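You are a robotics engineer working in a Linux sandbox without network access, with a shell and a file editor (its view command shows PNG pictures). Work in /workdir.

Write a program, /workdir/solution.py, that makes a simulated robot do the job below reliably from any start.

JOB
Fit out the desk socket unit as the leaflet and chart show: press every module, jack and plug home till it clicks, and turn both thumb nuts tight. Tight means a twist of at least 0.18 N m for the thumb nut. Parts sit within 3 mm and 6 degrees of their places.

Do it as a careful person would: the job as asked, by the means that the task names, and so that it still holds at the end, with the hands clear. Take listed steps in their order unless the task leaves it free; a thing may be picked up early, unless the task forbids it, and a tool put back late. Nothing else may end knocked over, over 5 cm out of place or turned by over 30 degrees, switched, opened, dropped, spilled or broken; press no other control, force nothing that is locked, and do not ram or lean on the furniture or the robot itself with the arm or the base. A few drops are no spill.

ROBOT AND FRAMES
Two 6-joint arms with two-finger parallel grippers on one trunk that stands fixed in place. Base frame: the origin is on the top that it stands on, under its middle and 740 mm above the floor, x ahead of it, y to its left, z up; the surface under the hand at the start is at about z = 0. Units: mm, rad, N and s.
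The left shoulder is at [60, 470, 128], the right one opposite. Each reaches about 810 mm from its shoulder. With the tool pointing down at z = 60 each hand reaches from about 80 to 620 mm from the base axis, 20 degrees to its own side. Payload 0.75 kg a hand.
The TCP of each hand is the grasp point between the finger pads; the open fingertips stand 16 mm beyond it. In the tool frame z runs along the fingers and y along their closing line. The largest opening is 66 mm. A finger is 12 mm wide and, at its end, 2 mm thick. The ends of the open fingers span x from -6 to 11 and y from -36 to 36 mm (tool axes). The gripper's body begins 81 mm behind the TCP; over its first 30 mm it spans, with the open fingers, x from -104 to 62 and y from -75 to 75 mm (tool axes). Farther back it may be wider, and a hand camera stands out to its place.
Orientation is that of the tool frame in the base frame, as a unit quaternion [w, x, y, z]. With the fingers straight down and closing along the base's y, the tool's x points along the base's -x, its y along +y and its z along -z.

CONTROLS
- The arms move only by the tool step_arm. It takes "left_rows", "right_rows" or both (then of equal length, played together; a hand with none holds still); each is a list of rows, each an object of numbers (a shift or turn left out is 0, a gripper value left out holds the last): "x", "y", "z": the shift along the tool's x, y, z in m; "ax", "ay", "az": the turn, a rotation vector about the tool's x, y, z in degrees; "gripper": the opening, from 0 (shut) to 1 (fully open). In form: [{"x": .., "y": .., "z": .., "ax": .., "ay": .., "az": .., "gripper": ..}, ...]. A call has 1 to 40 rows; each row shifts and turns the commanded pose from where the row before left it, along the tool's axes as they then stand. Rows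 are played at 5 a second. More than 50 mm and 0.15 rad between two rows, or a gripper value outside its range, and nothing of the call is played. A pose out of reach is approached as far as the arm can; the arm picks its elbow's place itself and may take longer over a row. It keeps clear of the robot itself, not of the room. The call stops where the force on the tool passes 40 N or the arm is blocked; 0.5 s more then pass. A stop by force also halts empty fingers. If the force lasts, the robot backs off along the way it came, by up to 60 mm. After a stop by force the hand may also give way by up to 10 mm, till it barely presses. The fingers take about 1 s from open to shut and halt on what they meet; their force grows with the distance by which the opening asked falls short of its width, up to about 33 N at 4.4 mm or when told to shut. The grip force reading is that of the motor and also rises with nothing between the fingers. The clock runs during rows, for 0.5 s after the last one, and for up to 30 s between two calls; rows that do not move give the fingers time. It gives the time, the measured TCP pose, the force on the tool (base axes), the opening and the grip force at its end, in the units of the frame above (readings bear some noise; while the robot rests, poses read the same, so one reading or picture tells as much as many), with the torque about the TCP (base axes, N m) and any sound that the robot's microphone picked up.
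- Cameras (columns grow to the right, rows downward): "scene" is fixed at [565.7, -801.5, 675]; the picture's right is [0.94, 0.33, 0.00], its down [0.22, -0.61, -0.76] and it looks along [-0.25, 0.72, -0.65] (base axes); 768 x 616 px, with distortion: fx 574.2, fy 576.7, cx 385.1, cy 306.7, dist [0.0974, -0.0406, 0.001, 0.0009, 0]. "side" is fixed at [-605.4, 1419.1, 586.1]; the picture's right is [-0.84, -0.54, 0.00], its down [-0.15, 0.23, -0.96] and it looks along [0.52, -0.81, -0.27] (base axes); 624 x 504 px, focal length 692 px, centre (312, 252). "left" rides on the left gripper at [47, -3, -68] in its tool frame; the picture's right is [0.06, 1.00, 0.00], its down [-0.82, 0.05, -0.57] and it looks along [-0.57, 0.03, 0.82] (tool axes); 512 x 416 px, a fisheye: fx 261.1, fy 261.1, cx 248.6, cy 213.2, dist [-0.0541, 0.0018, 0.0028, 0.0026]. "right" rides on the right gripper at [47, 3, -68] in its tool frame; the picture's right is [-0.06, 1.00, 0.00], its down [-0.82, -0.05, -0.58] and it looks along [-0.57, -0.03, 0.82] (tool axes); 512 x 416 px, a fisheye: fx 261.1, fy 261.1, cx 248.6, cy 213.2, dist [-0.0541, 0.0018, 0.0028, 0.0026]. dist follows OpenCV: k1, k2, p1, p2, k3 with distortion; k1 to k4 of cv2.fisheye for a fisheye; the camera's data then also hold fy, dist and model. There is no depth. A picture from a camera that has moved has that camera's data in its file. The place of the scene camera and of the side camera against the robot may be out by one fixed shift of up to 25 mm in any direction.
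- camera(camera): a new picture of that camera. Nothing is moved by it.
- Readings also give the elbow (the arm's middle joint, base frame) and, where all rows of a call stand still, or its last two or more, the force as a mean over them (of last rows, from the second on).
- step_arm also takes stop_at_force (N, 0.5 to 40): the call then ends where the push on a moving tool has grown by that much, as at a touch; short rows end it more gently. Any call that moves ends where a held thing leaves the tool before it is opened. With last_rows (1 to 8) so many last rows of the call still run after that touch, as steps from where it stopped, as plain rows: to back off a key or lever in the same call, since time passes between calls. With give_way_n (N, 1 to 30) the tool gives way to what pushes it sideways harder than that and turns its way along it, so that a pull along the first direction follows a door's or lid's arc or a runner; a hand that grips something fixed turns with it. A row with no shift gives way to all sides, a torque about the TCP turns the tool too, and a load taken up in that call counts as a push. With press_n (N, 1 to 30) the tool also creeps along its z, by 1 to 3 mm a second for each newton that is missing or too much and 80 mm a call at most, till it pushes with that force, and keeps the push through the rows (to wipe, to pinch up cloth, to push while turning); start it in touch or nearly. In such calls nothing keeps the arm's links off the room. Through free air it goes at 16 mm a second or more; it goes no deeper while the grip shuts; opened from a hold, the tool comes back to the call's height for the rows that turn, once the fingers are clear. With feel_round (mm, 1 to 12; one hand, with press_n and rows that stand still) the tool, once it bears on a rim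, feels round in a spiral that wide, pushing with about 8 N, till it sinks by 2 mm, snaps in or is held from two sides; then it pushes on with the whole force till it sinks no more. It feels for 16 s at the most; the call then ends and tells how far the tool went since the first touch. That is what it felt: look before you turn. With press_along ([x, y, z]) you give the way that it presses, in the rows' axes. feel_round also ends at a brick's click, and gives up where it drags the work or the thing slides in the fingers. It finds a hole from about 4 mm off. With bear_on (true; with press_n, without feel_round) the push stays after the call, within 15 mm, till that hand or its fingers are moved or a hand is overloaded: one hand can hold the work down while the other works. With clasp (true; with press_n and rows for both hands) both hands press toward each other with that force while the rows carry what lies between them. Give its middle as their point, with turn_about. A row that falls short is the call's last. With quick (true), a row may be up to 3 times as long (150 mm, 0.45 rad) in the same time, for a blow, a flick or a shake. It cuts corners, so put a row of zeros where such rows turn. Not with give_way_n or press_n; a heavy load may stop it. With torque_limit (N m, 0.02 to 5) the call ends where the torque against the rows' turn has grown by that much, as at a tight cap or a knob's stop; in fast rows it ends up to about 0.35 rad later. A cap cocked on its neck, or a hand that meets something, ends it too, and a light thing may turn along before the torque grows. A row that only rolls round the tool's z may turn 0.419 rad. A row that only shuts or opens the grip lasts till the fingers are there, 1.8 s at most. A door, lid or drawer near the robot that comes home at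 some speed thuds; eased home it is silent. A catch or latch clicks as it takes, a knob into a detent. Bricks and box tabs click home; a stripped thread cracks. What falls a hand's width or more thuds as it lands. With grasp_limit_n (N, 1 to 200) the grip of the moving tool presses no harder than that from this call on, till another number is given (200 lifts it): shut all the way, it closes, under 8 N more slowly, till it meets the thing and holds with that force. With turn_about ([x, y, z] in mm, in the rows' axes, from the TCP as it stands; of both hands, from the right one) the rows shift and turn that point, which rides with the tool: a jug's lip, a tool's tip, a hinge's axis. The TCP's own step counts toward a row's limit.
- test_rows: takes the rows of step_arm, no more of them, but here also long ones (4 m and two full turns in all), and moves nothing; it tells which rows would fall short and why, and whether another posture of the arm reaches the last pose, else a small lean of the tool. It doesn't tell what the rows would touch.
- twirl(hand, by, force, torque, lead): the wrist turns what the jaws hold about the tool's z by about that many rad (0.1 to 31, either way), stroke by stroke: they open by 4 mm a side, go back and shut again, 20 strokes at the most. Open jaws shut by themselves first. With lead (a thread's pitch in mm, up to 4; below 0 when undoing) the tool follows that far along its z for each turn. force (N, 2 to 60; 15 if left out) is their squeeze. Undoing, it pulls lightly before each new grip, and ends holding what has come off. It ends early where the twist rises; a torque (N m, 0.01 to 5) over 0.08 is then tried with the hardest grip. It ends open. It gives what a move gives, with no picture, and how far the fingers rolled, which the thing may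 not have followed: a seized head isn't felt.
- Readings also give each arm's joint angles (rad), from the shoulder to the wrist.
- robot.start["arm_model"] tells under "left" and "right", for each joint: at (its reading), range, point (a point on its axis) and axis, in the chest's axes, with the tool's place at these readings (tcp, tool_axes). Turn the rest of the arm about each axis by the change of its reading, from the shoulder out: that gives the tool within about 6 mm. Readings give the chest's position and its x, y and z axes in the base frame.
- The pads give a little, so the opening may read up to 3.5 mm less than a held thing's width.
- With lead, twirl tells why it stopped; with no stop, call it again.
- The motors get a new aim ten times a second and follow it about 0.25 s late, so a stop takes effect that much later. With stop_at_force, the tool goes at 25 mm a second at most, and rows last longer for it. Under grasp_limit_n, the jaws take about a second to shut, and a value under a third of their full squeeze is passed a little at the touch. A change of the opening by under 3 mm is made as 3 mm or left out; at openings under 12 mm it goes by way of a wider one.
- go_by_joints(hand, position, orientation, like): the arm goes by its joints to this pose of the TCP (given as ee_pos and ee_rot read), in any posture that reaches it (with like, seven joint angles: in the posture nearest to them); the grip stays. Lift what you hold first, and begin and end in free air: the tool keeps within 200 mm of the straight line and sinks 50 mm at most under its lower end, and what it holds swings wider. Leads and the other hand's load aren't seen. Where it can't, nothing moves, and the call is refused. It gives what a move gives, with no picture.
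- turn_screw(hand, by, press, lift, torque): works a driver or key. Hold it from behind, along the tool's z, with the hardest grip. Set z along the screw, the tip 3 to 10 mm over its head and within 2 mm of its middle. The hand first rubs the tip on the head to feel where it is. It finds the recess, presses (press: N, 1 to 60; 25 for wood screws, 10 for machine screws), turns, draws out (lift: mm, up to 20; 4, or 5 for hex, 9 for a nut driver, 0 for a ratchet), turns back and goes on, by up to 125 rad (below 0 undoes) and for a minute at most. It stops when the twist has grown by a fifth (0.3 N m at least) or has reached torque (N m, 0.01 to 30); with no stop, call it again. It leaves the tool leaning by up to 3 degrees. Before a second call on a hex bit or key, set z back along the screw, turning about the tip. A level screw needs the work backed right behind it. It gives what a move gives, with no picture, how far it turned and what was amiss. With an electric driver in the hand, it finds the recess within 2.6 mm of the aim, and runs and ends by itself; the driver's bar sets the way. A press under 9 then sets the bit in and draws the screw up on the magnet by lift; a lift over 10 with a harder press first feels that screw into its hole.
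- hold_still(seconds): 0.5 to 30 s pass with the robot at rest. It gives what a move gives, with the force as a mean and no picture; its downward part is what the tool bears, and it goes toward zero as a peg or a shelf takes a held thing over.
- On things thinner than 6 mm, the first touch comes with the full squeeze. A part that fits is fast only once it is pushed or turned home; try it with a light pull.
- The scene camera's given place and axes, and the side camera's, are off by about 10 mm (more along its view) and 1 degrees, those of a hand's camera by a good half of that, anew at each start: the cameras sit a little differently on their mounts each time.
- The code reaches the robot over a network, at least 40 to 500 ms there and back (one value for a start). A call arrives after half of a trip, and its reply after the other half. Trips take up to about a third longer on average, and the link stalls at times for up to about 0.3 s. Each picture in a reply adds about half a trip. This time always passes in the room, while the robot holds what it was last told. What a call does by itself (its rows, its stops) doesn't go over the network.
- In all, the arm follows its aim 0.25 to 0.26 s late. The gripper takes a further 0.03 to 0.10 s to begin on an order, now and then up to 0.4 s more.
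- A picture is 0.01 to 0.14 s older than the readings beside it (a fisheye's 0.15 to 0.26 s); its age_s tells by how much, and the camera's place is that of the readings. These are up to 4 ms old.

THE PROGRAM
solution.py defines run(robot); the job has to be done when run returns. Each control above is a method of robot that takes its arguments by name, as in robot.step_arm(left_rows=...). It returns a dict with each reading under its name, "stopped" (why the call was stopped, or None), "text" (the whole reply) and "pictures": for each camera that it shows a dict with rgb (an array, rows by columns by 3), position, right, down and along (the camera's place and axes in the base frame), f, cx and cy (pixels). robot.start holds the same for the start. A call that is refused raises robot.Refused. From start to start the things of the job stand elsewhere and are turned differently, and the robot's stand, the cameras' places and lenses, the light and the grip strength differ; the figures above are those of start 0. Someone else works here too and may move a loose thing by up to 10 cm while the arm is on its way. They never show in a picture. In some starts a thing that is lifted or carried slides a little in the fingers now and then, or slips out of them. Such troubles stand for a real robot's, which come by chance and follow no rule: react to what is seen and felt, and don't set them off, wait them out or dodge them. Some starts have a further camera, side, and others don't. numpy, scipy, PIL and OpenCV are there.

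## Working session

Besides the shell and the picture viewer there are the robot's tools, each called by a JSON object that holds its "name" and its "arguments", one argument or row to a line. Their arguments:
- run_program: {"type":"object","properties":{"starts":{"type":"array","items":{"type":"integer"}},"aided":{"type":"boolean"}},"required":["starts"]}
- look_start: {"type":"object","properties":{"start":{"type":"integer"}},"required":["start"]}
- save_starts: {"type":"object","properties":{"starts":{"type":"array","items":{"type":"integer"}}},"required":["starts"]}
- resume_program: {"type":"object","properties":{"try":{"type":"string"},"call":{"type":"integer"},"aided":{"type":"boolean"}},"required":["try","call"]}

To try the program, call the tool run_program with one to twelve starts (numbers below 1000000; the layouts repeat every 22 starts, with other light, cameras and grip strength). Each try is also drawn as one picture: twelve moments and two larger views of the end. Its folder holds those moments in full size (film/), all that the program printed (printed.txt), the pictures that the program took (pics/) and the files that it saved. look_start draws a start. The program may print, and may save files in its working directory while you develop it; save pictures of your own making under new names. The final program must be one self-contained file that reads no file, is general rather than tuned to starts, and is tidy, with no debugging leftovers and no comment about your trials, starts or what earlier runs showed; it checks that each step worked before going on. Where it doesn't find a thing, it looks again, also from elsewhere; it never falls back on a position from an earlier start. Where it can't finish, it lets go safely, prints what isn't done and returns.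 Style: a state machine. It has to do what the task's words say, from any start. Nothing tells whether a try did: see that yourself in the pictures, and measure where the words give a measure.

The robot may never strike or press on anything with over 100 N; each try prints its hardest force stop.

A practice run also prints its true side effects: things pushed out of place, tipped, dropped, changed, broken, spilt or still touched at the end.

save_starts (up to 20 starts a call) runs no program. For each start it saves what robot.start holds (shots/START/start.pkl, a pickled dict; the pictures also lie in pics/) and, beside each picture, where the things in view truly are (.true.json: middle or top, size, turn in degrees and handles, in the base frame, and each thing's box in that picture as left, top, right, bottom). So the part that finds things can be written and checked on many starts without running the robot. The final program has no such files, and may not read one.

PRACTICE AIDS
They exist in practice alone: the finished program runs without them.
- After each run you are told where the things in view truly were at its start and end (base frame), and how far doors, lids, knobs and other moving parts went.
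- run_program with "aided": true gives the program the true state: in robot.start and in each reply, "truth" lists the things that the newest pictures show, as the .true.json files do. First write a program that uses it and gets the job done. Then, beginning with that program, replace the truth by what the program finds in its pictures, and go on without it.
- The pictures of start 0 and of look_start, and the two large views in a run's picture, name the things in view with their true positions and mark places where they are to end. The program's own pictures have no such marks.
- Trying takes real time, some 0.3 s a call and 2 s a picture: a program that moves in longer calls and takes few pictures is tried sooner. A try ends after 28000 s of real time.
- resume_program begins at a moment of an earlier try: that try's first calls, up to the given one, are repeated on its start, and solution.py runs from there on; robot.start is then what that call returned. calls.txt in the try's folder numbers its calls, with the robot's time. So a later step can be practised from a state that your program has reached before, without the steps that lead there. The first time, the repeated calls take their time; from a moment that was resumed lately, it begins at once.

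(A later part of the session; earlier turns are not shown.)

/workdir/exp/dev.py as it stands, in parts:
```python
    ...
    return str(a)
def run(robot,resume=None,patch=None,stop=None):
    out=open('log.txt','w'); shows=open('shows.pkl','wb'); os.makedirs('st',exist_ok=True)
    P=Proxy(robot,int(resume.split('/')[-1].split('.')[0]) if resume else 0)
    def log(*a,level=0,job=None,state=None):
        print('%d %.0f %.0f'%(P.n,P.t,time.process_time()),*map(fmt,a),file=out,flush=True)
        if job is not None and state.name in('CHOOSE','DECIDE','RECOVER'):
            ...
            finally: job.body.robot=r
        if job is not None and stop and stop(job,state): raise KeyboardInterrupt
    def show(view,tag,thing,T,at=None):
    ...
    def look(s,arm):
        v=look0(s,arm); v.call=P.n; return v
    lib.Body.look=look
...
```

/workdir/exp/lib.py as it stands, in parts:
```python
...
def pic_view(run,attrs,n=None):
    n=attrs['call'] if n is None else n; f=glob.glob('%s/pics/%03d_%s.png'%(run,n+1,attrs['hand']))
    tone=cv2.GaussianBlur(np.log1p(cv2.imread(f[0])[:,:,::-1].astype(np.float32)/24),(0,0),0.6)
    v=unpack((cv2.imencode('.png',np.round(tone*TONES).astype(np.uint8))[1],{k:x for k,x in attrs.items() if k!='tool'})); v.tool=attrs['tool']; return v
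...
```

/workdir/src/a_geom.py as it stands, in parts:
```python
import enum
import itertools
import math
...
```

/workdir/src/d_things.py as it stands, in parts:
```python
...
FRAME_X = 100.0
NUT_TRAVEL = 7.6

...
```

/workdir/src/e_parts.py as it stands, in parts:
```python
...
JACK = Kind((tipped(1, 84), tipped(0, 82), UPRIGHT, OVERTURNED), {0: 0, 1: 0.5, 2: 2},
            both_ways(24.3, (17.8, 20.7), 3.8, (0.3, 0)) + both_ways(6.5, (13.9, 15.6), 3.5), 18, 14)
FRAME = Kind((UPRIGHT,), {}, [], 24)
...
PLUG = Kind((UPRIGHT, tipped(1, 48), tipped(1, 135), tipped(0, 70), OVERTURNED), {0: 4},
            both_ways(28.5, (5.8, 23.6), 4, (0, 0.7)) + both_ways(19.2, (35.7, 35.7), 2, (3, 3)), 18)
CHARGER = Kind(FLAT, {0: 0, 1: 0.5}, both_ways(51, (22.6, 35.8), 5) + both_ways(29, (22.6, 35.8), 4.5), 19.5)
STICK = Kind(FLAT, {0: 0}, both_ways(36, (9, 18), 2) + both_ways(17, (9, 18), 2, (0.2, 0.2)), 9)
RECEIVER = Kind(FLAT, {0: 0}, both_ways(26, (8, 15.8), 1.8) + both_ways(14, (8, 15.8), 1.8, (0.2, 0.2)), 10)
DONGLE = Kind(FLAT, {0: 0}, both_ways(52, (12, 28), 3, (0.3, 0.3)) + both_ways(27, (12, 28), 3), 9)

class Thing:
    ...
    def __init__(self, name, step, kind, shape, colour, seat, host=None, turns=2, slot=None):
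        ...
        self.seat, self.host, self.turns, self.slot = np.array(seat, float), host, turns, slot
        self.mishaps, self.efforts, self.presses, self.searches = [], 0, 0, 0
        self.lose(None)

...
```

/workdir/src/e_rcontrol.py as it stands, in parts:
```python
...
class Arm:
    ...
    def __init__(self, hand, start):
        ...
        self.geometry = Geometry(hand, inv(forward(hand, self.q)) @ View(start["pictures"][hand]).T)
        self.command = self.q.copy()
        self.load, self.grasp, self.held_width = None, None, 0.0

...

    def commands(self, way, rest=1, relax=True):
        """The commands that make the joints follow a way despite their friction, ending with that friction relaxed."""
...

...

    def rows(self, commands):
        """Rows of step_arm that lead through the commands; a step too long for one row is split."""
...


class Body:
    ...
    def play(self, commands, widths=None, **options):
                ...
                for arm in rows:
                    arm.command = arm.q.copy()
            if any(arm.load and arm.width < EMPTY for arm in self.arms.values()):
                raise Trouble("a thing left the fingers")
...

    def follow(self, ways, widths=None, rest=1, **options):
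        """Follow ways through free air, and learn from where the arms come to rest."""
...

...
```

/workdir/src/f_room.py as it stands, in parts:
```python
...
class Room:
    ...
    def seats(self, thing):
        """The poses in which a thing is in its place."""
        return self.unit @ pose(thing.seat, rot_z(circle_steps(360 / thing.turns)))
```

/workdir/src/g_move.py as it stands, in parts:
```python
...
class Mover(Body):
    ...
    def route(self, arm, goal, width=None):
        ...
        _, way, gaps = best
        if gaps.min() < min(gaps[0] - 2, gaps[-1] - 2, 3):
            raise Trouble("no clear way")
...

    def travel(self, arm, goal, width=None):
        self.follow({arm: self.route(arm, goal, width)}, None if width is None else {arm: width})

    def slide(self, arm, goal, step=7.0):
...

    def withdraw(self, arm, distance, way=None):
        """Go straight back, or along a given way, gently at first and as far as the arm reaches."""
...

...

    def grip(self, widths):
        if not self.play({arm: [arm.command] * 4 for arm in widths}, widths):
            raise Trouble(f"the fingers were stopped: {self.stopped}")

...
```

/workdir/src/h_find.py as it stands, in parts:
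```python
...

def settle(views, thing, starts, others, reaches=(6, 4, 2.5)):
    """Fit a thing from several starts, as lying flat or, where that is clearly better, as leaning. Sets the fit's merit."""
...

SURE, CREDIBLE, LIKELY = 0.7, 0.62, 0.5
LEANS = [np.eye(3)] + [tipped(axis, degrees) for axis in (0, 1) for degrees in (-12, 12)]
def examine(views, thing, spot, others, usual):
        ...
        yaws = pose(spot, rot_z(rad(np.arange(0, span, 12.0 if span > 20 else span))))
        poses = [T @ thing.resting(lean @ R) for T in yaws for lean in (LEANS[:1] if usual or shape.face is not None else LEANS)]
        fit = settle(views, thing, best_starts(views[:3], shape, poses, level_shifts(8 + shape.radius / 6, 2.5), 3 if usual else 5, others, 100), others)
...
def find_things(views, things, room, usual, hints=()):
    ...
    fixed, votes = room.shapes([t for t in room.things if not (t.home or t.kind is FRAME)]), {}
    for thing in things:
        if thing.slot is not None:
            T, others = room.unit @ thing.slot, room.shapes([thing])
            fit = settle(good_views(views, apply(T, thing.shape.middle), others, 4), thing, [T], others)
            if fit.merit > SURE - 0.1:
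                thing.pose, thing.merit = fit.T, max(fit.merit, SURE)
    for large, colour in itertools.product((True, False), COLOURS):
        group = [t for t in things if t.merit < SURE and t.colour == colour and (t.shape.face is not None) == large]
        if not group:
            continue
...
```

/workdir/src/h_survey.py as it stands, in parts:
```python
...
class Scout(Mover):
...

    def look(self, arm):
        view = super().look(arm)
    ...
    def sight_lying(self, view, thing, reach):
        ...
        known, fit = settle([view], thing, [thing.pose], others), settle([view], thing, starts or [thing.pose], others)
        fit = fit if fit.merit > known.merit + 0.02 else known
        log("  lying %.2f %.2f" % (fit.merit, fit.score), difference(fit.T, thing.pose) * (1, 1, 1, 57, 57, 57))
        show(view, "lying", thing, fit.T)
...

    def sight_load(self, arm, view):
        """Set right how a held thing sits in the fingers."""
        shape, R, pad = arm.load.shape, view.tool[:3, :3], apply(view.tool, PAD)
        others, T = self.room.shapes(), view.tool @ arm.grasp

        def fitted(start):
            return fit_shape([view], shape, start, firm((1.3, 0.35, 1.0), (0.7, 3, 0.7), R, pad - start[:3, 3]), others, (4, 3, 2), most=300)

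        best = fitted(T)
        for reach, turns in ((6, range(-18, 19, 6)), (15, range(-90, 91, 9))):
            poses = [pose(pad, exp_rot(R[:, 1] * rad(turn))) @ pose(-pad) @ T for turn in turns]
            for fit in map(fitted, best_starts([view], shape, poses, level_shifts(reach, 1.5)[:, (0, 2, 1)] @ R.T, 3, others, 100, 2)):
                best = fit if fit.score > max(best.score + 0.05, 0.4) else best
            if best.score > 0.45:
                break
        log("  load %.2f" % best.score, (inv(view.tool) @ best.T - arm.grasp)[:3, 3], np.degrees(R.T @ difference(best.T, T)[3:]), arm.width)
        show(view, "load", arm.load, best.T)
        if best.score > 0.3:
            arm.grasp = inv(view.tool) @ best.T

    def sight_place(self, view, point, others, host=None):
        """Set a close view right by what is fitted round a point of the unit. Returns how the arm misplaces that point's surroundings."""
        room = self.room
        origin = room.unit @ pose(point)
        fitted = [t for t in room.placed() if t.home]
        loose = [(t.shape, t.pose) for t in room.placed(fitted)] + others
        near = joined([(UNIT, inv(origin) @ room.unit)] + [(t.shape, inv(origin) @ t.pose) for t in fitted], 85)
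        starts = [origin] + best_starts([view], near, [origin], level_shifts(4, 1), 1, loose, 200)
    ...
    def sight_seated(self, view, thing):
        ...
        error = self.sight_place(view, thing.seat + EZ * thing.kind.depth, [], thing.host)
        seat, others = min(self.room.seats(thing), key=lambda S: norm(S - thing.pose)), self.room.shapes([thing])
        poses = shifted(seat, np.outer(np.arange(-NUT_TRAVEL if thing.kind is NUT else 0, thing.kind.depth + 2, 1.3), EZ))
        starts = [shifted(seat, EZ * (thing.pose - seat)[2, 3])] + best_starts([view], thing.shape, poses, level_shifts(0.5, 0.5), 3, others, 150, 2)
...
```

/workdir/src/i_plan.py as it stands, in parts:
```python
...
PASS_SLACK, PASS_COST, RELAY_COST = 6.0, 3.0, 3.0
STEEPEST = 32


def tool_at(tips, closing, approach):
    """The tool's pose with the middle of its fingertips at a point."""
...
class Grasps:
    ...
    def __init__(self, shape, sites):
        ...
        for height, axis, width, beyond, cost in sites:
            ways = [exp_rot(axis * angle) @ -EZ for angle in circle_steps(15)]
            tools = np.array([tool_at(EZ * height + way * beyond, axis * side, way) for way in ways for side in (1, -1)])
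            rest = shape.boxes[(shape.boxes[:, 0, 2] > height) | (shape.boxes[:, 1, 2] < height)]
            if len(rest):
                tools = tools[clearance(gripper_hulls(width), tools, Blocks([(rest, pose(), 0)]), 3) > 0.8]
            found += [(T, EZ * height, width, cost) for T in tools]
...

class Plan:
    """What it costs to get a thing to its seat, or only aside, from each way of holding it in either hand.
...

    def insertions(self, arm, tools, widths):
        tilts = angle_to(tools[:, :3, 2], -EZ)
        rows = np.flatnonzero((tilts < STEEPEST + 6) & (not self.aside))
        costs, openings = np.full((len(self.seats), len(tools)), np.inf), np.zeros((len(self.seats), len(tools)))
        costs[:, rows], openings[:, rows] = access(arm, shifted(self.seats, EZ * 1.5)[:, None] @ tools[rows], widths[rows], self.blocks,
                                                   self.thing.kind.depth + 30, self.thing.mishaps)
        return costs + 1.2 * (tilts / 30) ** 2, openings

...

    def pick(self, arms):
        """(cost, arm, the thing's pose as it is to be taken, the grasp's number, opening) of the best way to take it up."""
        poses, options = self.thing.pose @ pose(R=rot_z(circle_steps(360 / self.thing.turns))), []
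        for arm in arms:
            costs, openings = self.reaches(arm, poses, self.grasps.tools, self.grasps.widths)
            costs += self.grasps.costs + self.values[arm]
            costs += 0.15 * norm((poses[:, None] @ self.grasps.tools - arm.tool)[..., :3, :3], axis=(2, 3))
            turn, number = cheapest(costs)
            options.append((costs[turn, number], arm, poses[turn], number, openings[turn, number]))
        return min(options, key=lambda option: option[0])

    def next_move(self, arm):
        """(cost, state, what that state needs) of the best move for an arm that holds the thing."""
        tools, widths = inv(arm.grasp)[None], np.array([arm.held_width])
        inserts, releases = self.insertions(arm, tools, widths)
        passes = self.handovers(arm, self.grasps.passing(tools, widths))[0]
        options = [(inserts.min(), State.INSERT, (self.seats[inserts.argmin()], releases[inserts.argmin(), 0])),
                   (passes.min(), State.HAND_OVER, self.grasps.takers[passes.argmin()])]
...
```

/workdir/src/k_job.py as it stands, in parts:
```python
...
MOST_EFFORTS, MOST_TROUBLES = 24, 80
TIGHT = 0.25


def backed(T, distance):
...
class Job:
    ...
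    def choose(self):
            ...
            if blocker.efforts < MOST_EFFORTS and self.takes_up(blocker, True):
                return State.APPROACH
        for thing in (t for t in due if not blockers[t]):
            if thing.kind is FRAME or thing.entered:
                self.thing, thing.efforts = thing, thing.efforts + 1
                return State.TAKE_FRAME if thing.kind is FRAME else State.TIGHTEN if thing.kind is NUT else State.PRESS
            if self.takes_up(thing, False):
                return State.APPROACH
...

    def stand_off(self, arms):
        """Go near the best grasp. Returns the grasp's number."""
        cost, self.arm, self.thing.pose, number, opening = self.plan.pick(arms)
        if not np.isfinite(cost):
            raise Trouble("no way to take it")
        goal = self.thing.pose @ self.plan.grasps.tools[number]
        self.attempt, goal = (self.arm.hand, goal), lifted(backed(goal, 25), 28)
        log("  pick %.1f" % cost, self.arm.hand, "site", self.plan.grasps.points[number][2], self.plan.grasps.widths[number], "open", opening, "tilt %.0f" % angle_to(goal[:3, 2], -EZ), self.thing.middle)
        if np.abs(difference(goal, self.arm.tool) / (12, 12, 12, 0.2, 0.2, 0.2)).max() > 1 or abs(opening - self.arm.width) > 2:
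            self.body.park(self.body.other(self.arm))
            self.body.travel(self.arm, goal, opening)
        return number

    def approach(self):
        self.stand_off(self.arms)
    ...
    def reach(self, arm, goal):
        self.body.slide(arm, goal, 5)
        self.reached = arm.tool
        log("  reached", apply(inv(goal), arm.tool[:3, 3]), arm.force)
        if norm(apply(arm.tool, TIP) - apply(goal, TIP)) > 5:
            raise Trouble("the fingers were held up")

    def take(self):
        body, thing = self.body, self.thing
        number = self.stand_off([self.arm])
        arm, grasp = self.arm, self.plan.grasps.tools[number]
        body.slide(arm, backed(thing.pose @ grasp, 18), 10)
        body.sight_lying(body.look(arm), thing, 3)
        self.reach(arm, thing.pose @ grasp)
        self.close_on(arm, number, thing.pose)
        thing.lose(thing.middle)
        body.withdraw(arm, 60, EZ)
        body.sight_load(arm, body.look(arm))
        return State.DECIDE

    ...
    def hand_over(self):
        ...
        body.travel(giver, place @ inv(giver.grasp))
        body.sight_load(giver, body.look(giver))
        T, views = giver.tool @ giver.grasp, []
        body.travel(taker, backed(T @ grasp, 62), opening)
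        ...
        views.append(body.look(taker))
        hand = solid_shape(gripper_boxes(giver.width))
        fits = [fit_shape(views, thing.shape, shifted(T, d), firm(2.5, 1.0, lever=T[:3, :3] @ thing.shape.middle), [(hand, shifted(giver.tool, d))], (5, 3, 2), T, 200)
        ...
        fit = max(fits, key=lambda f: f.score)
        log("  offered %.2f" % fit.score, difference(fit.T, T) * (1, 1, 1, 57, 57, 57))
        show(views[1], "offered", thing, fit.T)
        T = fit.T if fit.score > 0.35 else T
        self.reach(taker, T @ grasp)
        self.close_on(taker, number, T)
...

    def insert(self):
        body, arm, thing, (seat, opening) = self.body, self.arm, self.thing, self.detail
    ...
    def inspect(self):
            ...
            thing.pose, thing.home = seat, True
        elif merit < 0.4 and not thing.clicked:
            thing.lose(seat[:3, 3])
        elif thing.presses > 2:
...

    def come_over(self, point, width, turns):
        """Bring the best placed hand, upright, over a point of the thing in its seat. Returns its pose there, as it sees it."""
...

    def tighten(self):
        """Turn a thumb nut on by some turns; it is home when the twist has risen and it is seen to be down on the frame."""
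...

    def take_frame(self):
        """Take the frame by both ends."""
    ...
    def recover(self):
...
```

```bash
cd /workdir; python - <<'EOF'
s=open('exp/lib.py').read()
s=s.replace("""    n=attrs['call'] if n is None else n; f=glob.glob('%s/pics/%03d_%s.png'%(run,n+1,attrs['hand']))
""","""    fs=sorted((f for f in glob.glob(run+'/pics/*.png') if not f.split('/')[-1].startswith('000')),key=lambda f:int(f.split('/')[-1].split('_')[0]))
    f=[fs[attrs['number']-1-attrs.get('first',0)]]; assert attrs['hand'] in f[0].split('/')[-1]
""")
open('exp/lib.py','w').write(s)
s=open('exp/dev.py').read()
s=s.replace("v=look0(s,arm); v.call=P.n; return v","v=look0(s,arm); v.call=P.n; P.first=v.first=getattr(P,'__dict__').get('first',v.number-1); return v")
open('exp/dev.py','w').write(s)
EOF
python exp/sh.py 027_start0 149 156 601 603 649 653 655 659 664 669 676 679 737 740 747 750
```

```text
(no output)
```

View /workdir/v/a.png

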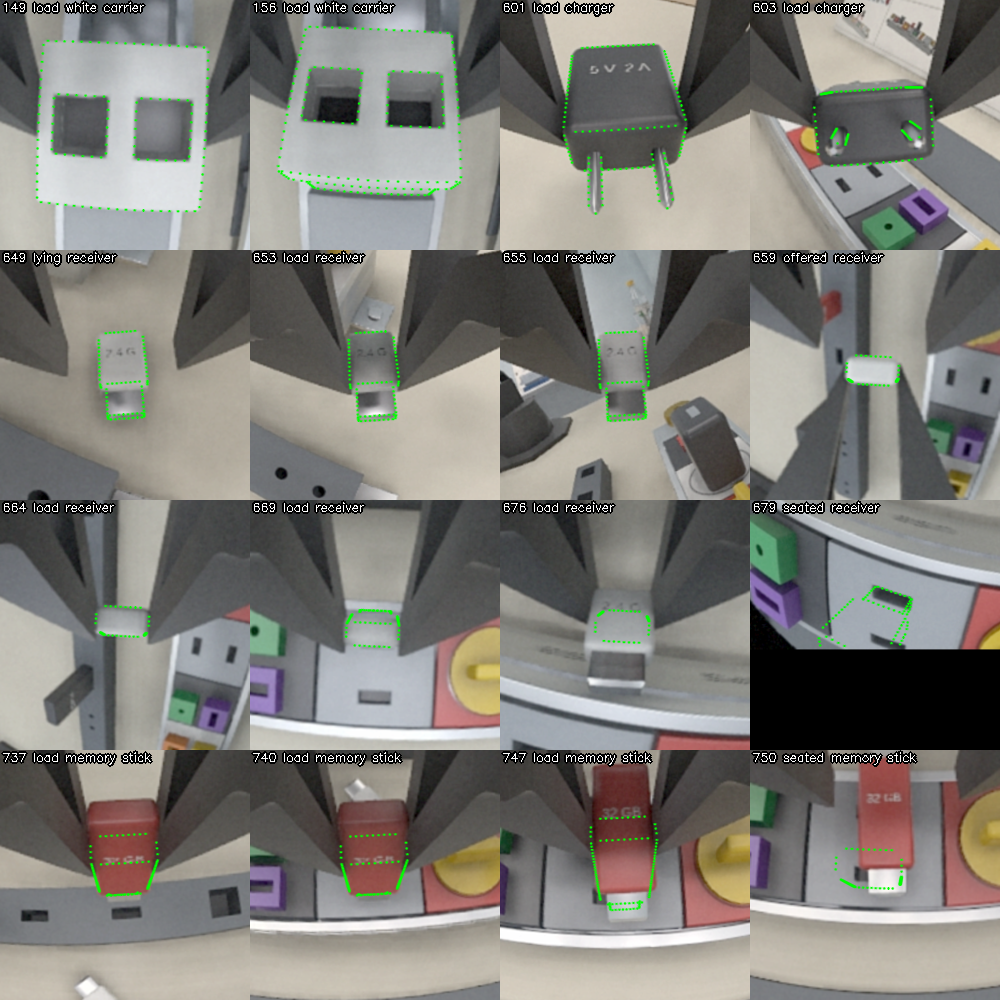

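```bash
cd /workdir; cat > exp/t_load.py <<'EOF'
import sys; sys.path.insert(0,'/workdir/exp')
from lib import *
run=glob.glob('/workdir/runs/%s'%sys.argv[1])[0]; ns=list(map(int,sys.argv[2:]))
th={t.name:t for t in make_things()}; ims=[]
for s in read_shows(run):
    if s['n'] in ns and s['tag']=='load':
        view=pic_view(run,s['view']); thing=th[s['name']]; shape=thing.shape; T=s['T']; R,pad=view.tool[:3,:3],apply(view.tool,PAD)
        def fitted(start):
            f=fit_shape([view], shape, start, firm((1.3, 0.35, 1.0), (0.7, 3, 0.7), R, pad - start[:3, 3]), [], (4, 3, 2), most=300); f.merit=merit_of([view],thing,f.T,[]); return f
        t0=time.time(); fits=[fitted(T)]
        poses=[pose(pad, exp_rot(R[:, 1] * rad(turn))) @ pose(-pad) @ T for turn in range(-90,91,6)]
        fits+=sorted(map(fitted,best_starts([view],shape,poses,level_shifts(15,1.5)[:, (0, 2, 1)] @ R.T,20,[],100,2)),key=lambda f:-f.merit)[:4]
        print(s['n'],'%.1fs'%(time.time()-t0))
        for f in fits:
            d=inv(view.tool)@f.T
            ims.append(label(zoom(view,pad,40,[(shape,f.T)],200),'%d m%.2f s%.2f n%d\n%s tilt %.0f'%(s['n'],f.merit,f.score,f.seen,apply(inv(f.T),pad).round(0),np.degrees(math.atan2(d[0,2],-d[2,2])))))
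mont(ims,5,'/workdir/v/a.png')
EOF
python exp/t_load.py 027_start0 737 747 664 669 676 811
```

```text
664 0.6s
669 0.5s
676 0.5s
737 0.7s
747 0.3s
811 0.4s
```

View /workdir/v/a.png

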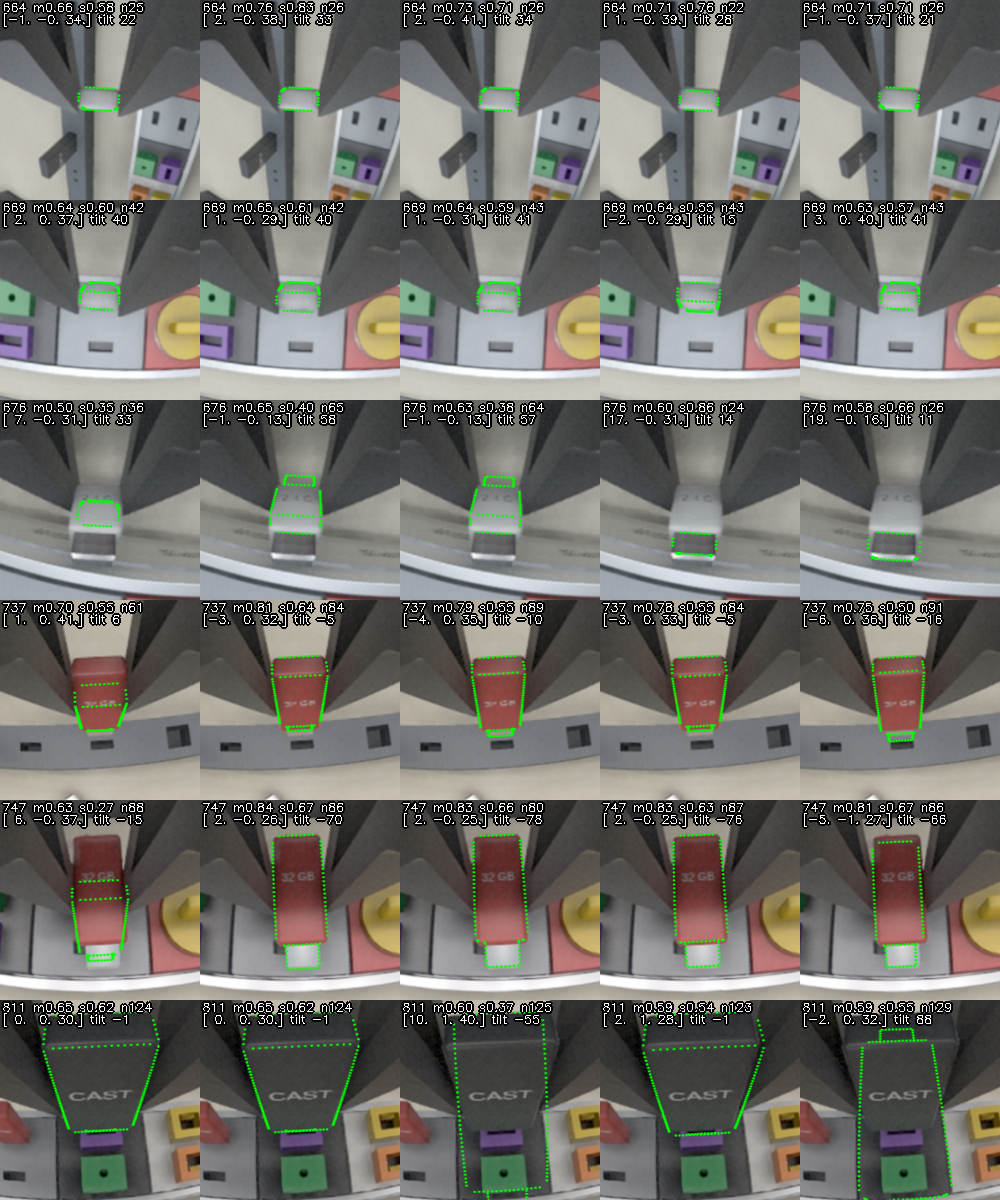

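```bash
cd /workdir; cp -r src src_v1; cat > /tmp/ed.py <<'EOF'
def sub(f,a,b,n=1):
    p='/workdir/'+f; s=open(p).read()
    assert s.count(a)>=1,(f,a[:60],'missing'); assert n==0 or s.count(a)==n,(f,a[:60],s.count(a))
    open(p,'w').write(s.replace(a,b))
def between(f,a,b,new):
    p='/workdir/'+f; s=open(p).read(); i=s.index(a); j=s.index(b,i+1) if b else len(s)
    open(p,'w').write(s[:i]+new+s[j:])
EOF
cp /tmp/ed.py exp/ed.py; python - <<'EOF'
import sys; sys.path.insert(0,'exp')
from ed import *
f='src/e_rcontrol.py'
sub(f,"""        self.command = self.q.copy()
        self.load,""","""        self.command, self.bias, self.lean = self.q.copy(), np.zeros((2, 6)), np.zeros(6)
        self.load,""")
between(f,"    def commands(self, way","    def rows(self",'''    def commands(self, way):
        """The commands that make the joints follow a way despite their friction, ending with that friction relaxed."""
        self.lean, last, out = np.zeros(6), self.q, []
        for q in way:
            self.lean = np.clip(self.lean + (q - last) / 0.0015, -1, 1)
            hang, trail = friction(self.hand, q)
            out.append(q - hang + self.bias.mean(0) + (trail + (self.bias[1] - self.bias[0]) / 2) * self.lean)
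            last = q
        return out + [out[-1], last - hang + self.bias.mean(0)]

    def learn(self, goal):
        """After a slow move: note by how much each joint misses its goal when it comes from this side, and less so from the other."""
        self.bias += (goal - self.q) * (0.8 + 0.2 * np.outer((-1, 1), self.lean))

    def bearing(self, point, force):
        """The command that makes the soft joints, from where they are, bear on a point with a force (N)."""
        points, axes, _ = chain(self.hand, self.q)
        return self.q - friction(self.hand, self.q)[0] + self.bias.mean(0) + np.cross(axes, point - points) @ force / 1000 / STIFFNESS

    def rebase(self):
        """The robot has made the measured pose its command."""
        self.command, self.bias = self.q.copy(), np.tile(friction(self.hand, self.q)[0], (2, 1))

''')
sub(f,"""                    arm.command = arm.q.copy()
""","""                    arm.rebase()
""")
between(f,"    def follow(self","    def look(self",'''    def follow(self, ways, widths=None, slow=True):
        """Follow ways through free air. Where the arms come to rest after a slow move tells of their friction."""
        if not self.play({arm: arm.commands(way) for arm, way in ways.items()}, widths):
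            raise Trouble(f"a move was cut short: {self.stopped or 'out of reach'}")
        for arm, way in ways.items():
            log("   off", arm.hand[0], (forward(arm.hand, arm.q) - forward(arm.hand, way[-1]))[:3, 3], arm=arm, way=way, slow=slow)
            if slow:
                arm.learn(way[-1])
            else:
                arm.bias[:] = arm.bias.mean(0)

    def roll(self, arm, angle, step, **options):
        """Turn the hand about its own axis. Returns whether it went all the way."""
        count = math.ceil(abs(angle) / step)
        self.call("step_arm", **{arm.hand + "_rows": [{"az": math.degrees(angle / count)}] * count}, **options)
        arm.command = arm.command - np.eye(6)[5] * SIDE[arm.hand] * angle
        if self.stopped:
            arm.rebase()
        return not self.stopped

''')
f='src/g_move.py'
sub(f,"""None if width is None else {arm: width})
""","""None if width is None else {arm: width}, slow=False)
""")
sub(f,"if gaps.min() < min(gaps[0] - 2, gaps[-1] - 2, 3):","if gaps[-1] < -1 or gaps.min() < min(gaps[0] - 2, gaps[-1] - 2, 3):")
sub(f,"""    def withdraw(self""",'''    def hover(self, arm, goal, point, tolerance):
        """Slide to a pose, and again till a point that rides with the tool is within a tolerance (mm) of its place."""
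        for _ in range(4):
            self.slide(arm, goal, 3)
            if norm((apply(arm.tool, point) - apply(goal, point)) * (1, 1, 0.6)) < tolerance:
                break

    def withdraw(self''')
sub(f,"""    def grip(self, widths):
        if not self.play({arm: [arm.command] * 4 for arm in widths}, widths):""","""    def grip(self, widths, squeeze=200):
        if not self.play({arm: [arm.command] * 4 for arm in widths}, widths, grasp_limit_n=squeeze):""")
f='src/d_things.py'
sub(f,"NUT_TRAVEL = 7.6","NUT_TRAVEL = 5.5")
f='src/e_parts.py'
sub(f,"2, (3, 3)), 18)","2, (3, 3)), 15.8)")
sub(f,"both_ways(6.5, (13.9, 15.6), 3.5), 18, 14)","both_ways(6.5, (13.9, 15.6), 3.5) + [(14.4, EZ, 28.8, 3.5, 1)], 18, 14)")
between(f,"RECEIVER = Kind","DONGLE =","""RECEIVER = Kind(FLAT, {0: 0}, both_ways(25, (8, 15.8), 1.8, (1, 1)) + both_ways(20.5, (8, 15.8), 1.8) + both_ways(14, (8, 15.8), 1.8, (0.2, 0.2))
                + [(4, EY, 11.5, 1.8, 0.3), (15.5, EZ, 31, 1.8, 1)], 10)
""")
f='src/h_find.py'
between(f,"def settle(","SURE, CREDIBLE",'''def settle(views, thing, starts, others):
    """Fit a thing from several starts, as it rests there or, where several views clearly tell so, as leaning. Sets the fit's merit."""
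    fits, shape, reaches = [], thing.shape, (6, 4, 2.5)
    for start in starts:
        lever, lowest = start[:3, :3] @ shape.middle, apply(start, shape.corners)[:, 2].min()
        fit = level = fit_shape(views, shape, start, firm((5, 5, 0.3), (0.5, 0.5, 10), lever=lever), others, reaches, most=200)
        if len(views) > 1:
            leaning = fit_shape(views, shape, level.T, firm(4, 9, lever=lever), others, reaches, start, most=200)
            if (leaning.score > level.score + 0.04 and angle_to(leaning.T[2, :3], start[2, :3]) > 4
                    and apply(leaning.T, shape.corners)[:, 2].min() > min(lowest - 1.5, 2.5)):
                fit = leaning
        fit.merit = merit_of(views, thing, fit.T, others) - 0.02 * (fit is not level)
        fits.append(fit)
    return max(fits, key=lambda fit: fit.merit)


def fit_in_hole(views, thing, bottom, heights, others):
    """Fit a thing that stands in a hole, at one of some heights over the pose bottom or near the first. Sets the fit's merit."""
    poses = shifted(bottom, np.outer(heights, EZ))
    starts = [poses[0]] + best_starts(views, thing.shape, poses, level_shifts(0.5, 0.5), 3, others, 150, 2)
    fits = [fit_shape(views, thing.shape, T, firm((0.4, 0.4, 0.3 + 1.7 * (len(poses) > 1)), 1.2), others, (4, 3, 2), most=300) for T in starts]
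    for fit in fits:
        fit.merit = merit_of(views, thing, fit.T, others)
    return max(fits, key=lambda fit: fit.merit + fit.score + 0.04 * (fit is fits[0]))


''')
between(f,"    for thing in things:\n        if thing.slot","    for large, colour",'''    for thing in things:
        holes = [(room.unit @ thing.slot, [0])] if thing.slot is not None else []
        holes += [(room.seats(thing)[0], thing.heights)] if thing.offered else []
        for bottom, heights in holes:
            others = room.shapes([thing])
            fit = fit_in_hole(good_views(views, apply(bottom, thing.shape.middle), others, 4), thing, bottom, heights, others)
            if fit.merit > CREDIBLE and thing.merit < SURE:
                thing.pose, thing.merit, thing.entered = fit.T, max(fit.merit, SURE), heights is not None and len(heights) > 1
''')
sub(f,"heights is not None and len(heights) > 1","len(heights) > 1")
sub(f,"[T @ thing.resting(lean @ R) for T in yaws","[T @ thing.resting(lean @ R) for T in yaws")
f='src/e_parts.py'
sub(f,"""        self.mishaps, self.efforts, self.presses, self.searches = [], 0, 0, 0
""","""        self.heights = np.arange(-NUT_TRAVEL if kind is NUT else 0, kind.depth, 1.3)
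        self.mishaps, self.efforts, self.presses, self.searches, self.offered = [], 0, 0, 0, False
""")
f='src/h_survey.py'
between(f,"        fit = fit if fit.merit > known.merit","        log(\"  lying","        fit = fit if fit.merit > known.merit + 0.03 else known\n")
between(f,"    def sight_load(","    def sight_place(",'''    def sight_load(self, arm, view):
        """Set right how a held thing sits in the fingers. Returns how far (mm) it is from where it was thought to be."""
        thing, R, pad = arm.load, view.tool[:3, :3], apply(view.tool, PAD)
        others, T, shape = self.room.shapes(), view.tool @ arm.grasp, thing.shape

        def fitted(start):
            fit = fit_shape([view], shape, start, firm((1.3, 0.35, 1.0), (0.7, 3, 0.7), R, pad - start[:3, 3]), others, (4, 3, 2), most=300)
            astray = box_distance(apply(inv(fit.T), pad + 2 * R[:, 2]) - shape.middle, (shape.hi - shape.lo) / 2)
            fit.merit = merit_of([view], thing, fit.T, others) - 0.03 * astray
            return fit

        best = fitted(T)
        for reach, turns, count in ((7.5, range(-24, 25, 6), 6), (15, range(-120, 121, 6), 20)):
            poses = [pose(pad, exp_rot(R[:, 1] * rad(turn))) @ pose(-pad) @ T for turn in turns]
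            starts = best_starts([view], shape, poses, level_shifts(reach, 1.5)[:, (0, 2, 1)] @ R.T, count, others, 100, 2)
            rival = max(map(fitted, starts), key=lambda fit: fit.merit)
            best = rival if rival.merit > best.merit + 0.025 + reach / 500 else best
            if best.score > 0.55:
                break
        log("  load %.2f %.2f" % (best.merit, best.score), (inv(view.tool) @ best.T - arm.grasp)[:3, 3], np.degrees(R.T @ difference(best.T, T)[3:]), arm.width)
        show(view, "load", arm.load, best.T)
        if best.score < 0.3:
            return 0.0
        arm.grasp = inv(view.tool) @ best.T
        return norm(apply(best.T, shape.corners) - apply(T, shape.corners), axis=1).max()

''')
between(f,"        poses = shifted(seat, np.outer(np.arange(-NUT",None,'''        fit = fit_in_hole([view], thing, seat, np.r_[(thing.pose - seat)[2, 3], thing.heights], others)
        thing.pose = fit.T
        log("  seated %.2f %.2f" % (fit.merit, fit.score), difference(fit.T, seat) * (1, 1, 1, 57, 57, 57))
        show(view, "seated", thing, fit.T)
        return fit.merit, error
''')
sub(f,'seat, others = min(self.room.seats(thing), key=lambda S: norm(S - thing.pose)), self.room.shapes([thing])','seat, others = self.room.seat_near(thing, thing.pose), self.room.shapes([thing])')
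f='src/f_room.py'
sub(f,"""rot_z(circle_steps(360 / thing.turns)))
""","""rot_z(circle_steps(360 / thing.turns)))

    def seat_near(self, thing, T):
        return min(self.seats(thing), key=lambda seat: norm(seat - T))
""")
f='src/i_plan.py'
sub(f,"ways = [exp_rot(axis * angle) @ -EZ for angle","ways = [exp_rot(axis * angle) @ (EX if axis is EZ else -EZ) for angle")
sub(f,"            if len(rest):\n","            if len(rest) and axis is not EZ:\n")
sub(f,"""    def insertions(self, arm, tools, widths):
""","""    def insertions(self, arm, tools, widths):
        \"\"\"What it costs to put the thing in with each of some grasps; a slender thing is not to be seen end on.\"\"\"
        end_on = np.exp(-(angle_to(unit(apply(tools, SIGHT_LINE) - tools[:, :3, 3]), -EZ) / 17) ** 2) * (self.thing.kind not in (MODULE, NUT))
""")
sub(f,"return costs + 1.2 * (tilts / 30) ** 2, openings","return costs + 1.2 * (tilts / 30) ** 2 + 3 * end_on, openings")
sub(f,"STEEPEST = 32\n","STEEPEST = 32\nSKEWS = (-28, -14, 14, 28)\nSIGHT_LINE = np.array([-44.5, 0, 78.5])\n")
between(f,"    def pick(self","    def next_move",'''    def pick(self, arms):
        """The best way to take the thing up. Where no square grasp will do, the fingers come askew and turn it as they shut."""
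        poses, grasps, options = self.thing.pose @ pose(R=rot_z(circle_steps(360 / self.thing.turns))), self.grasps, []
        for skews in ((0,), SKEWS):
            for arm, skew in itertools.product(arms, skews):
                points = (poses[:, None] @ pose(grasps.points))[..., :3, 3]
                tools = pose(points, rot_z(rad(skew))) @ pose(-points) @ poses[:, None] @ grasps.tools
                costs, openings = access(arm, tools, grasps.widths + abs(skew) / 4, self.blocks, 45, self.thing.mishaps)
                costs += grasps.costs + self.values[arm] + 0.15 * norm((tools - arm.tool)[..., :3, :3], axis=(2, 3)) + abs(skew) / 6
                k = cheapest(costs)
                options.append(Pick(costs[k], arm, poses[k[0]], k[1], inv(poses[k[0]]) @ tools[k], openings[k]))
            best = min(options, key=lambda option: option.cost)
            if best.cost < 10:
                break
        return best

''')
sub(f,"class Plan:",'''Pick = collections.namedtuple("Pick", "cost arm pose number tool opening")


class Plan:''')
sub('src/a_geom.py',"import enum\n","import collections\nimport enum\n")
EOF
grep -n "pick(" src/*.py exp/*.py
```

```text
src/i_plan.py:151:    def pick(self, arms):
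src/k_job.py:86:        return np.isfinite(self.plan.pick(self.arms)[0])
src/k_job.py:128:        cost, self.arm, self.thing.pose, number, opening = self.plan.pick(arms)
exp/lab.py:70:def pick(s,arm,sh,p,R,yaws,point,axis,opening=66,z=85,appr=None):
exp/t_plan.py:14:                p=Plan(job.body,t); c,arm,P,k,o=p.pick(job.arms)
exp/t_plan2.py:11:            p=Plan(job.body,t); c,arm,P,k,o=p.pick(job.arms)
```

```bash
cd /workdir; python - <<'EOF'
import sys; sys.path.insert(0,'exp')
from ed import *
f='src/k_job.py'
sub(f,"self.plan.pick(self.arms)[0])","self.plan.pick(self.arms).cost)")
sub(f,"TIGHT = 0.25\n","TIGHT = 0.25\nSLID = 4.0\n")
sub(f,"""                    return State.APPROACH
        return State.FINISH
""","""                    return State.APPROACH
        for thing in due:
            thing.efforts += 6
            thing.lose(thing.middle)
        return State.CHOOSE if due else State.FINISH
""")
between(f,"    def stand_off(","    def approach(",'''    def stand_off(self, arms):
        """Go near the best grasp, and return it."""
        pick = self.plan.pick(arms)
        if not np.isfinite(pick.cost):
            raise Trouble("no way to take it")
        self.arm, self.thing.pose, self.attempt = pick.arm, pick.pose, (pick.arm.hand, pick.pose @ pick.tool)
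        goal = lifted(backed(pick.pose @ pick.tool, 25), 28)
        log("  pick %.1f" % pick.cost, self.arm.hand, "site", self.plan.grasps.points[pick.number][2], self.plan.grasps.widths[pick.number], "open", pick.opening, "tilt %.0f" % angle_to(goal[:3, 2], -EZ), "skew %.0f" % angle_to(pick.tool[:3, 1], self.plan.grasps.tools[pick.number, :3, 1]), self.thing.middle)
        if np.abs(difference(goal, self.arm.tool) / (12, 12, 12, 0.2, 0.2, 0.2)).max() > 1 or abs(pick.opening - self.arm.width) > 2:
            self.body.park(self.body.other(self.arm))
            self.body.travel(self.arm, goal, pick.opening)
        return pick

''')
sub(f,"""        self.body.slide(arm, goal, 5)
        self.reached = arm.tool
        log("  reached", apply(inv(goal), arm.tool[:3, 3]), arm.force)
        if norm(apply(arm.tool, TIP) - apply(goal, TIP)) > 5:
            raise Trouble("the fingers were held up")
""","""        self.body.slide(arm, goal, 5)
        miss = norm(apply(arm.tool, TIP) - apply(goal, TIP))
        log("  reached", apply(inv(goal), arm.tool[:3, 3]), arm.force)
        if miss > 6:
            raise Trouble("the fingers were held up")
        if miss > 1.6:
            self.body.slide(arm, goal, 3)
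            log("  reached", apply(inv(goal), arm.tool[:3, 3]), arm.force)
        self.reached = arm.tool
""")
sub(f,"""        number = self.stand_off([self.arm])
        arm, grasp = self.arm, self.plan.grasps.tools[number]
        body.slide(arm, backed(thing.pose @ grasp, 18), 10)
        body.sight_lying(body.look(arm), thing, 3)
        self.reach(arm, thing.pose @ grasp)
        self.close_on(arm, number, thing.pose)
""","""        pick, arm = self.stand_off([self.arm]), self.arm
        body.slide(arm, backed(thing.pose @ pick.tool, 18), 10)
        if not body.sight_lying(body.look(arm), thing, 3):
            thing.lose(thing.middle)
            raise Trouble("it is no longer there")
        self.reach(arm, thing.pose @ pick.tool)
        self.close_on(arm, pick.number, thing.pose)
""")
sub(f,"""        body.sight_load(giver, body.look(giver))
        T, views""","""        if body.sight_load(giver, body.look(giver)) > SLID:
            return State.DECIDE
        T, views""")
between(f,"        hand = solid_shape(","        log(\"  offered",'''        hand = [(solid_shape(gripper_boxes(giver.width)), giver.tool)]
        fits = [fit_shape(views, thing.shape, shifted(T, d), firm(1.2, 0.8, lever=T[:3, :3] @ thing.shape.middle), hand, (5, 3, 2), T, 200)
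                for d in np.r_[np.zeros((1, 3)), np.eye(3) * 2.5, np.eye(3) * -2.5]]
        fit = max(fits, key=lambda f: f.score - 0.01 * norm(f.T - T) ** 2)
''')
sub(f,"""        T = fit.T if fit.score > 0.35 else T
""","""        if fit.score < 0.45 and body.sight_load(giver, body.look(giver)) > SLID:
            body.withdraw(taker, 50)
            return State.DECIDE
        T = fit.T if fit.score > 0.35 else T
""")
sub(f,"""        body.sight_load(arm, body.look(arm))
        body.slide(arm, lifted(place, 8)""","""        if body.sight_load(arm, body.look(arm)) > SLID:
            return State.DECIDE
        body.slide(arm, lifted(place, 8)""")
between(f,"    def insert(","    def come_over(",'''    def is_in(self, arm, seat):
        """Whether the held thing has clicked, or is seen to have entered its hole. Sets its pose if so."""
        body, thing, height = self.body, self.thing, 0.0
        if not self.listen():
            view = body.look(arm)
            body.sight_load(arm, view)
            T = view.tool @ arm.grasp
            off = difference(T, body.sight_place(view, thing.seat + EZ * thing.kind.depth, [(thing.shape, T)], thing.host) @ seat)
            log("  in?", off * (1, 1, 1, 57, 57, 57))
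            height = off[2]
            if norm(off[:2]) > 3 or norm(off[3:5]) > rad(10) or height > thing.kind.depth - np.clip(0.4 * thing.kind.depth, 3.5, 9):
                return False
        thing.pose, thing.entered, thing.presses = lifted(seat, height), True, 0
        return True

    def insert(self):
        """Bring the thing over its hole as the camera sees both, and feel it in."""
        body, arm, thing, (seat, opening) = self.body, self.arm, self.thing, self.detail
        depth, self.attempt, thing.offered = thing.kind.depth, (arm.hand, seat @ inv(arm.grasp)), True
        inward = unit((shoulder(arm.hand) - seat[:3, 3]) * (1, 1, 0))
        body.park(body.other(arm))
        body.travel(arm, lifted(seat, depth + 38) @ inv(arm.grasp))
        for offset in (0.6 * inward, 0 * inward, 2 * inward, np.cross(EZ, inward) * 1.5, np.cross(inward, EZ) * 1.5):
            body.slide(arm, lifted(seat, depth + 12) @ inv(arm.grasp))
            view = body.look(arm)
            if body.sight_load(arm, view) > SLID:
                body.withdraw(arm, 25, EZ)
                return State.DECIDE
            found = body.sight_place(view, thing.seat + EZ * depth, [(thing.shape, view.tool @ arm.grasp)], thing.host) @ seat
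            body.hover(arm, shifted(found, EZ * (depth + 2.5) + offset) @ inv(arm.grasp), arm.grasp[:3, 3], 0.9)
            log("  over", (arm.tool @ arm.grasp - found)[:3, 3] - EZ * depth, inward)
            self.feel(arm, 6 if thing.kind is NUT else 20)
            log("  felt", (arm.tool @ arm.grasp - found)[:3, 3], arm.force)
            before = arm.grasp
            if self.is_in(arm, seat):
                self.let_go({arm: opening}, 30, 0)
                return State.INSPECT
            body.withdraw(arm, max(20, depth + 22 - (arm.tool @ arm.grasp - found)[2, 3]), EZ)
            if norm(arm.grasp - before) > SLID:
                break
        raise Trouble("it does not go in")

    def inspect(self):
        """A part is home when it has clicked and is seen to sit low."""
        thing = self.thing
        seat = self.room.seat_near(thing, thing.pose)
        merit, _ = self.body.sight_seated(self.body.look(self.arm), thing)
        if self.listen() and ((thing.pose - seat)[2, 3] < 1.8 or thing.presses > 0):
            thing.pose, thing.home = seat, True
        elif merit < 0.56 and not thing.clicked:
            thing.lose(seat[:3, 3])
        elif thing.presses > 2:
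            thing.entered = False
        self.body.withdraw(self.arm, 25, EZ)
        return State.CHOOSE

''')
sub(f,"if merit < 0.4 and not thing.clicked:\n            thing.lose(thing.middle)","if merit < 0.56 and not thing.clicked:\n            thing.lose(thing.middle)")
sub(f,"self.thing.pose = min(self.room.seats(self.thing), key=lambda S: norm(S - self.arm.tool @ self.arm.grasp))","self.thing.pose = self.room.seat_near(self.thing, self.arm.tool @ self.arm.grasp)")
between(f,"    def tighten(","    def take_frame(",'''    def stroke(self, arm, goal, squeeze, angle, step, torque):
        """Take the nut anew and turn it on by an angle. Returns whether the twist rose to a torque (N m) on the way."""
        body, end = self.body, 2.8 * SIDE[arm.hand]
        body.grip({arm: NUT_OPENING})
        if abs(arm.q[5] + end) < angle + 0.05:
            body.roll(arm, SIDE[arm.hand] * (arm.q[5] - end), 0.41)
        goal = min(goal @ pose(R=rot_z(circle_steps(0.5))), key=lambda T: norm(T - arm.tool))
        if norm((goal - arm.tool)[:3, 3]) > 1.5:
            body.hover(arm, goal, np.zeros(3), 1.5)
        body.grip({arm: 0}, squeeze)
        log("  stroke", arm.width, arm.squeeze, (arm.tool - goal)[:3, 3], "%.2f" % arm.q[5], "%.2f" % arm.torque[2])
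        if abs(arm.width - 24.3) > 2.5:
            raise Trouble("the nut is not between the fingers")
        stopped = not body.roll(arm, angle, step, torque_limit=torque)
        log("  turned", arm.width, arm.squeeze, (arm.tool - goal)[:3, 3], "%.2f" % arm.q[5], "%.2f" % arm.torque[2], arm.force)
        return stopped

    def tighten(self):
        """Run a thumb nut down with a light grip, then turn it with a firm one. It is home when the twist has risen and it sits low."""
        body, nut = self.body, self.thing
        seat = lifted(self.room.seats(nut)[0], -NUT_TRAVEL)
        goal = self.come_over(EZ * (5.5 + (seat - nut.pose)[2, 3]), NUT_OPENING + 4, range(0, 360, 30)) @ pose((TIP[0], 0, 0))
        arm = self.arm
        self.reach(arm, goal)
        any(self.stroke(arm, goal, 12, 5.5, 0.4, 0.1) for _ in range(10))
        tight = any(self.stroke(arm, goal, 200, 1.5, 0.04, TIGHT) for _ in range(4))
        body.grip({arm: NUT_OPENING + 4})
        body.withdraw(arm, 30, EZ)
        body.sight_seated(body.look(arm), nut)
        if tight and (nut.pose - seat)[2, 3] < 3:
            nut.pose, nut.home = seat, True
        return State.CHOOSE

''')
sub(f,"TIGHT = 0.25\n","TIGHT, NUT_OPENING = 0.25, 33.0\n")
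f='exp/dev.py'
sub(f,"    def log(*a,level=0,job=None,state=None):\n","""    moves=open('moves.pkl','wb'); play0=lib.Body.play
    def play(s,commands,widths=None,**o):
        pre={a.hand:dict(q0=a.q,c0=a.command,bias=a.bias.copy(),cmds=np.array(c)) for a,c in commands.items()}
        try: return play0(s,commands,widths,**o)
        finally:
            for a in commands: pickle.dump(dict(pre[a.hand],hand=a.hand,n=P.n,q1=a.q,o=o,stopped=s.stopped,force=a.force),moves)
            moves.flush()
    lib.Body.play=play
    def log(*a,job=None,state=None,arm=None,way=None,slow=None):
        if way is not None: pickle.dump(dict(hand=arm.hand,n=P.n,way=np.array(way),slow=slow),moves)
""")
sub(f,"def run(robot,resume=None,patch=None,stop=None):","def run(robot,resume=None,patch=None,stop=None,hook=None):")
sub(f,"        if job is not None and stop","        if job is not None and hook: hook(job,state)\n        if job is not None and stop")
EOF
grep -n "rest=\|relax" src/*.py | head; cat > solution.py <<'EOF'
import sys; sys.path.insert(0,'/workdir/exp')
import dev, lib
from lib import *
START=int(os.getcwd().split('start')[-1].split('_')[0])
def hook(job,state):
    if state.name=='CHOOSE' and not hasattr(job,'cut'):
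        job.cut=1
        for t in job.room.things:
            if t.kind not in (FRAME,NUT) and t.pose is not None: job.room.furniture.append((t.shape,t.pose))
        job.room.things[:]=[t for t in job.room.things if t.kind in (FRAME,NUT)]
def stop(job,state):
    return state.name=='FINISH' or job.body.robot.t>900
t0=lib.Job.tighten
def tighten(s):
    r=t0(s); arm=s.arm; nut=s.thing
    if nut.home:
        lib.log('PROBE'); seat=nut.pose
        goal=s.come_over(EZ*5.5,37,range(0,360,30))@pose((TIP[0],0,0)); arm=s.arm; s.reach(arm,goal)
        for tq in ((.15,.2,.25,.25) if 'left' in nut.name else (.25,.32,.4,.5,.7)):
            lib.log('limit %.2f'%tq); s.stroke(arm,goal,200,.8,.03,tq); s.body.call('hold_still',seconds=1); lib.log('  held %.3f %.3f'%(arm.torque[2],arm.q[5]))
        s.body.grip({arm:37}); s.body.withdraw(arm,30,EZ); s.body.sight_seated(s.body.look(arm),nut); nut.pose=seat
    return r
lib.Job.tighten=tighten
def run(robot): dev.run(robot,hook=hook,stop=stop)
EOF
python -c "
import sys; sys.path.insert(0,'exp'); import dev"; sed -i 's/c,arm,P,k,o=p.pick(job.arms)/c,arm,P,k,_,o=p.pick(job.arms)/' exp/t_plan.py exp/t_plan2.py; cat exp/t_plan.py
```

```text
src/e_rcontrol.py:79:        """The commands that make the joints follow a way despite their friction, ending with that friction relaxed."""
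import sys; sys.path.insert(0,'/workdir/exp')
from sv import *
class R: 
    start=pickle.load(open('/workdir/shots/0/start.pkl','rb'))
for r in RUNS[int(sys.argv[1])::int(sys.argv[2])]:
    d=pickle.load(open(r+'/found.pkl','rb')); job=Job(R); room=job.room; room.unit=d['U']; room.unexplored=[]; room.furniture=[(b[0],T) for b,T in zip(BOARDS,d['furn'])]
    for t in room.things: t.pose=d['poses'][t.name.replace('thumb ','')]
    for a in job.arms: a.geometry.set_errors(a.geometry.errors*0)
    out=[]; t0=time.process_time()
    for t in room.things:
        if t.pose is not None and t.kind is not FRAME:
            s=''; 
            for it in range(5):
                p=Plan(job.body,t); c,arm,P,k,_,o=p.pick(job.arms)
                if not np.isfinite(c): s+='INF'; break
                s+='%s%.0f/%.0f'%(arm.hand[0].upper(),angle_to((P@p.grasps.tools[k])[:3,2],-EZ),o-p.grasps.widths[k])+('(%.1f)'%c if it==0 else '')
                t.pose=None
                while True:
                    arm.load=t; arm.grasp=inv(p.grasps.tools[k]); arm.held_width=p.grasps.widths[k]; c,st,det=p.next_move(arm)
                    if st is State.HAND_OVER and np.isfinite(c):
                        g=p.grasps.tools[det]; s+='>h%.0f,%.0f,V%.0f'%(p.grasps.points[k][2],p.grasps.points[det][2],angle_to(g[:3,2],p.grasps.tools[k][:3,2]))
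                        try: meeting(job.body,arm,g,30)
                        except Trouble: s+='NOMEET'
                        arm.load=None; arm=job.body.other(arm); k=det; continue
                    break
                arm.load=None
                if st is State.INSERT: s+='>i%.0f'%angle_to(p.grasps.tools[k][:3,2],-EZ); break
                t.pose=det[0]; s+='>d(%d,%d,%s)'%(*t.middle[:2],'U' if t.pose[2,2]>.9 else 'L')
            if not re.match(r'[LR](0|15)/(16|19)\([01]\.\d\)>i(0|15)$',s): out.append(t.name[:8]+' '+s)
        t.pose=room.seats(t)[0]; t.home=True
    print(r[-8:],'%.0fs'%(time.process_time()-t0),'; '.join(out),flush=True)
```

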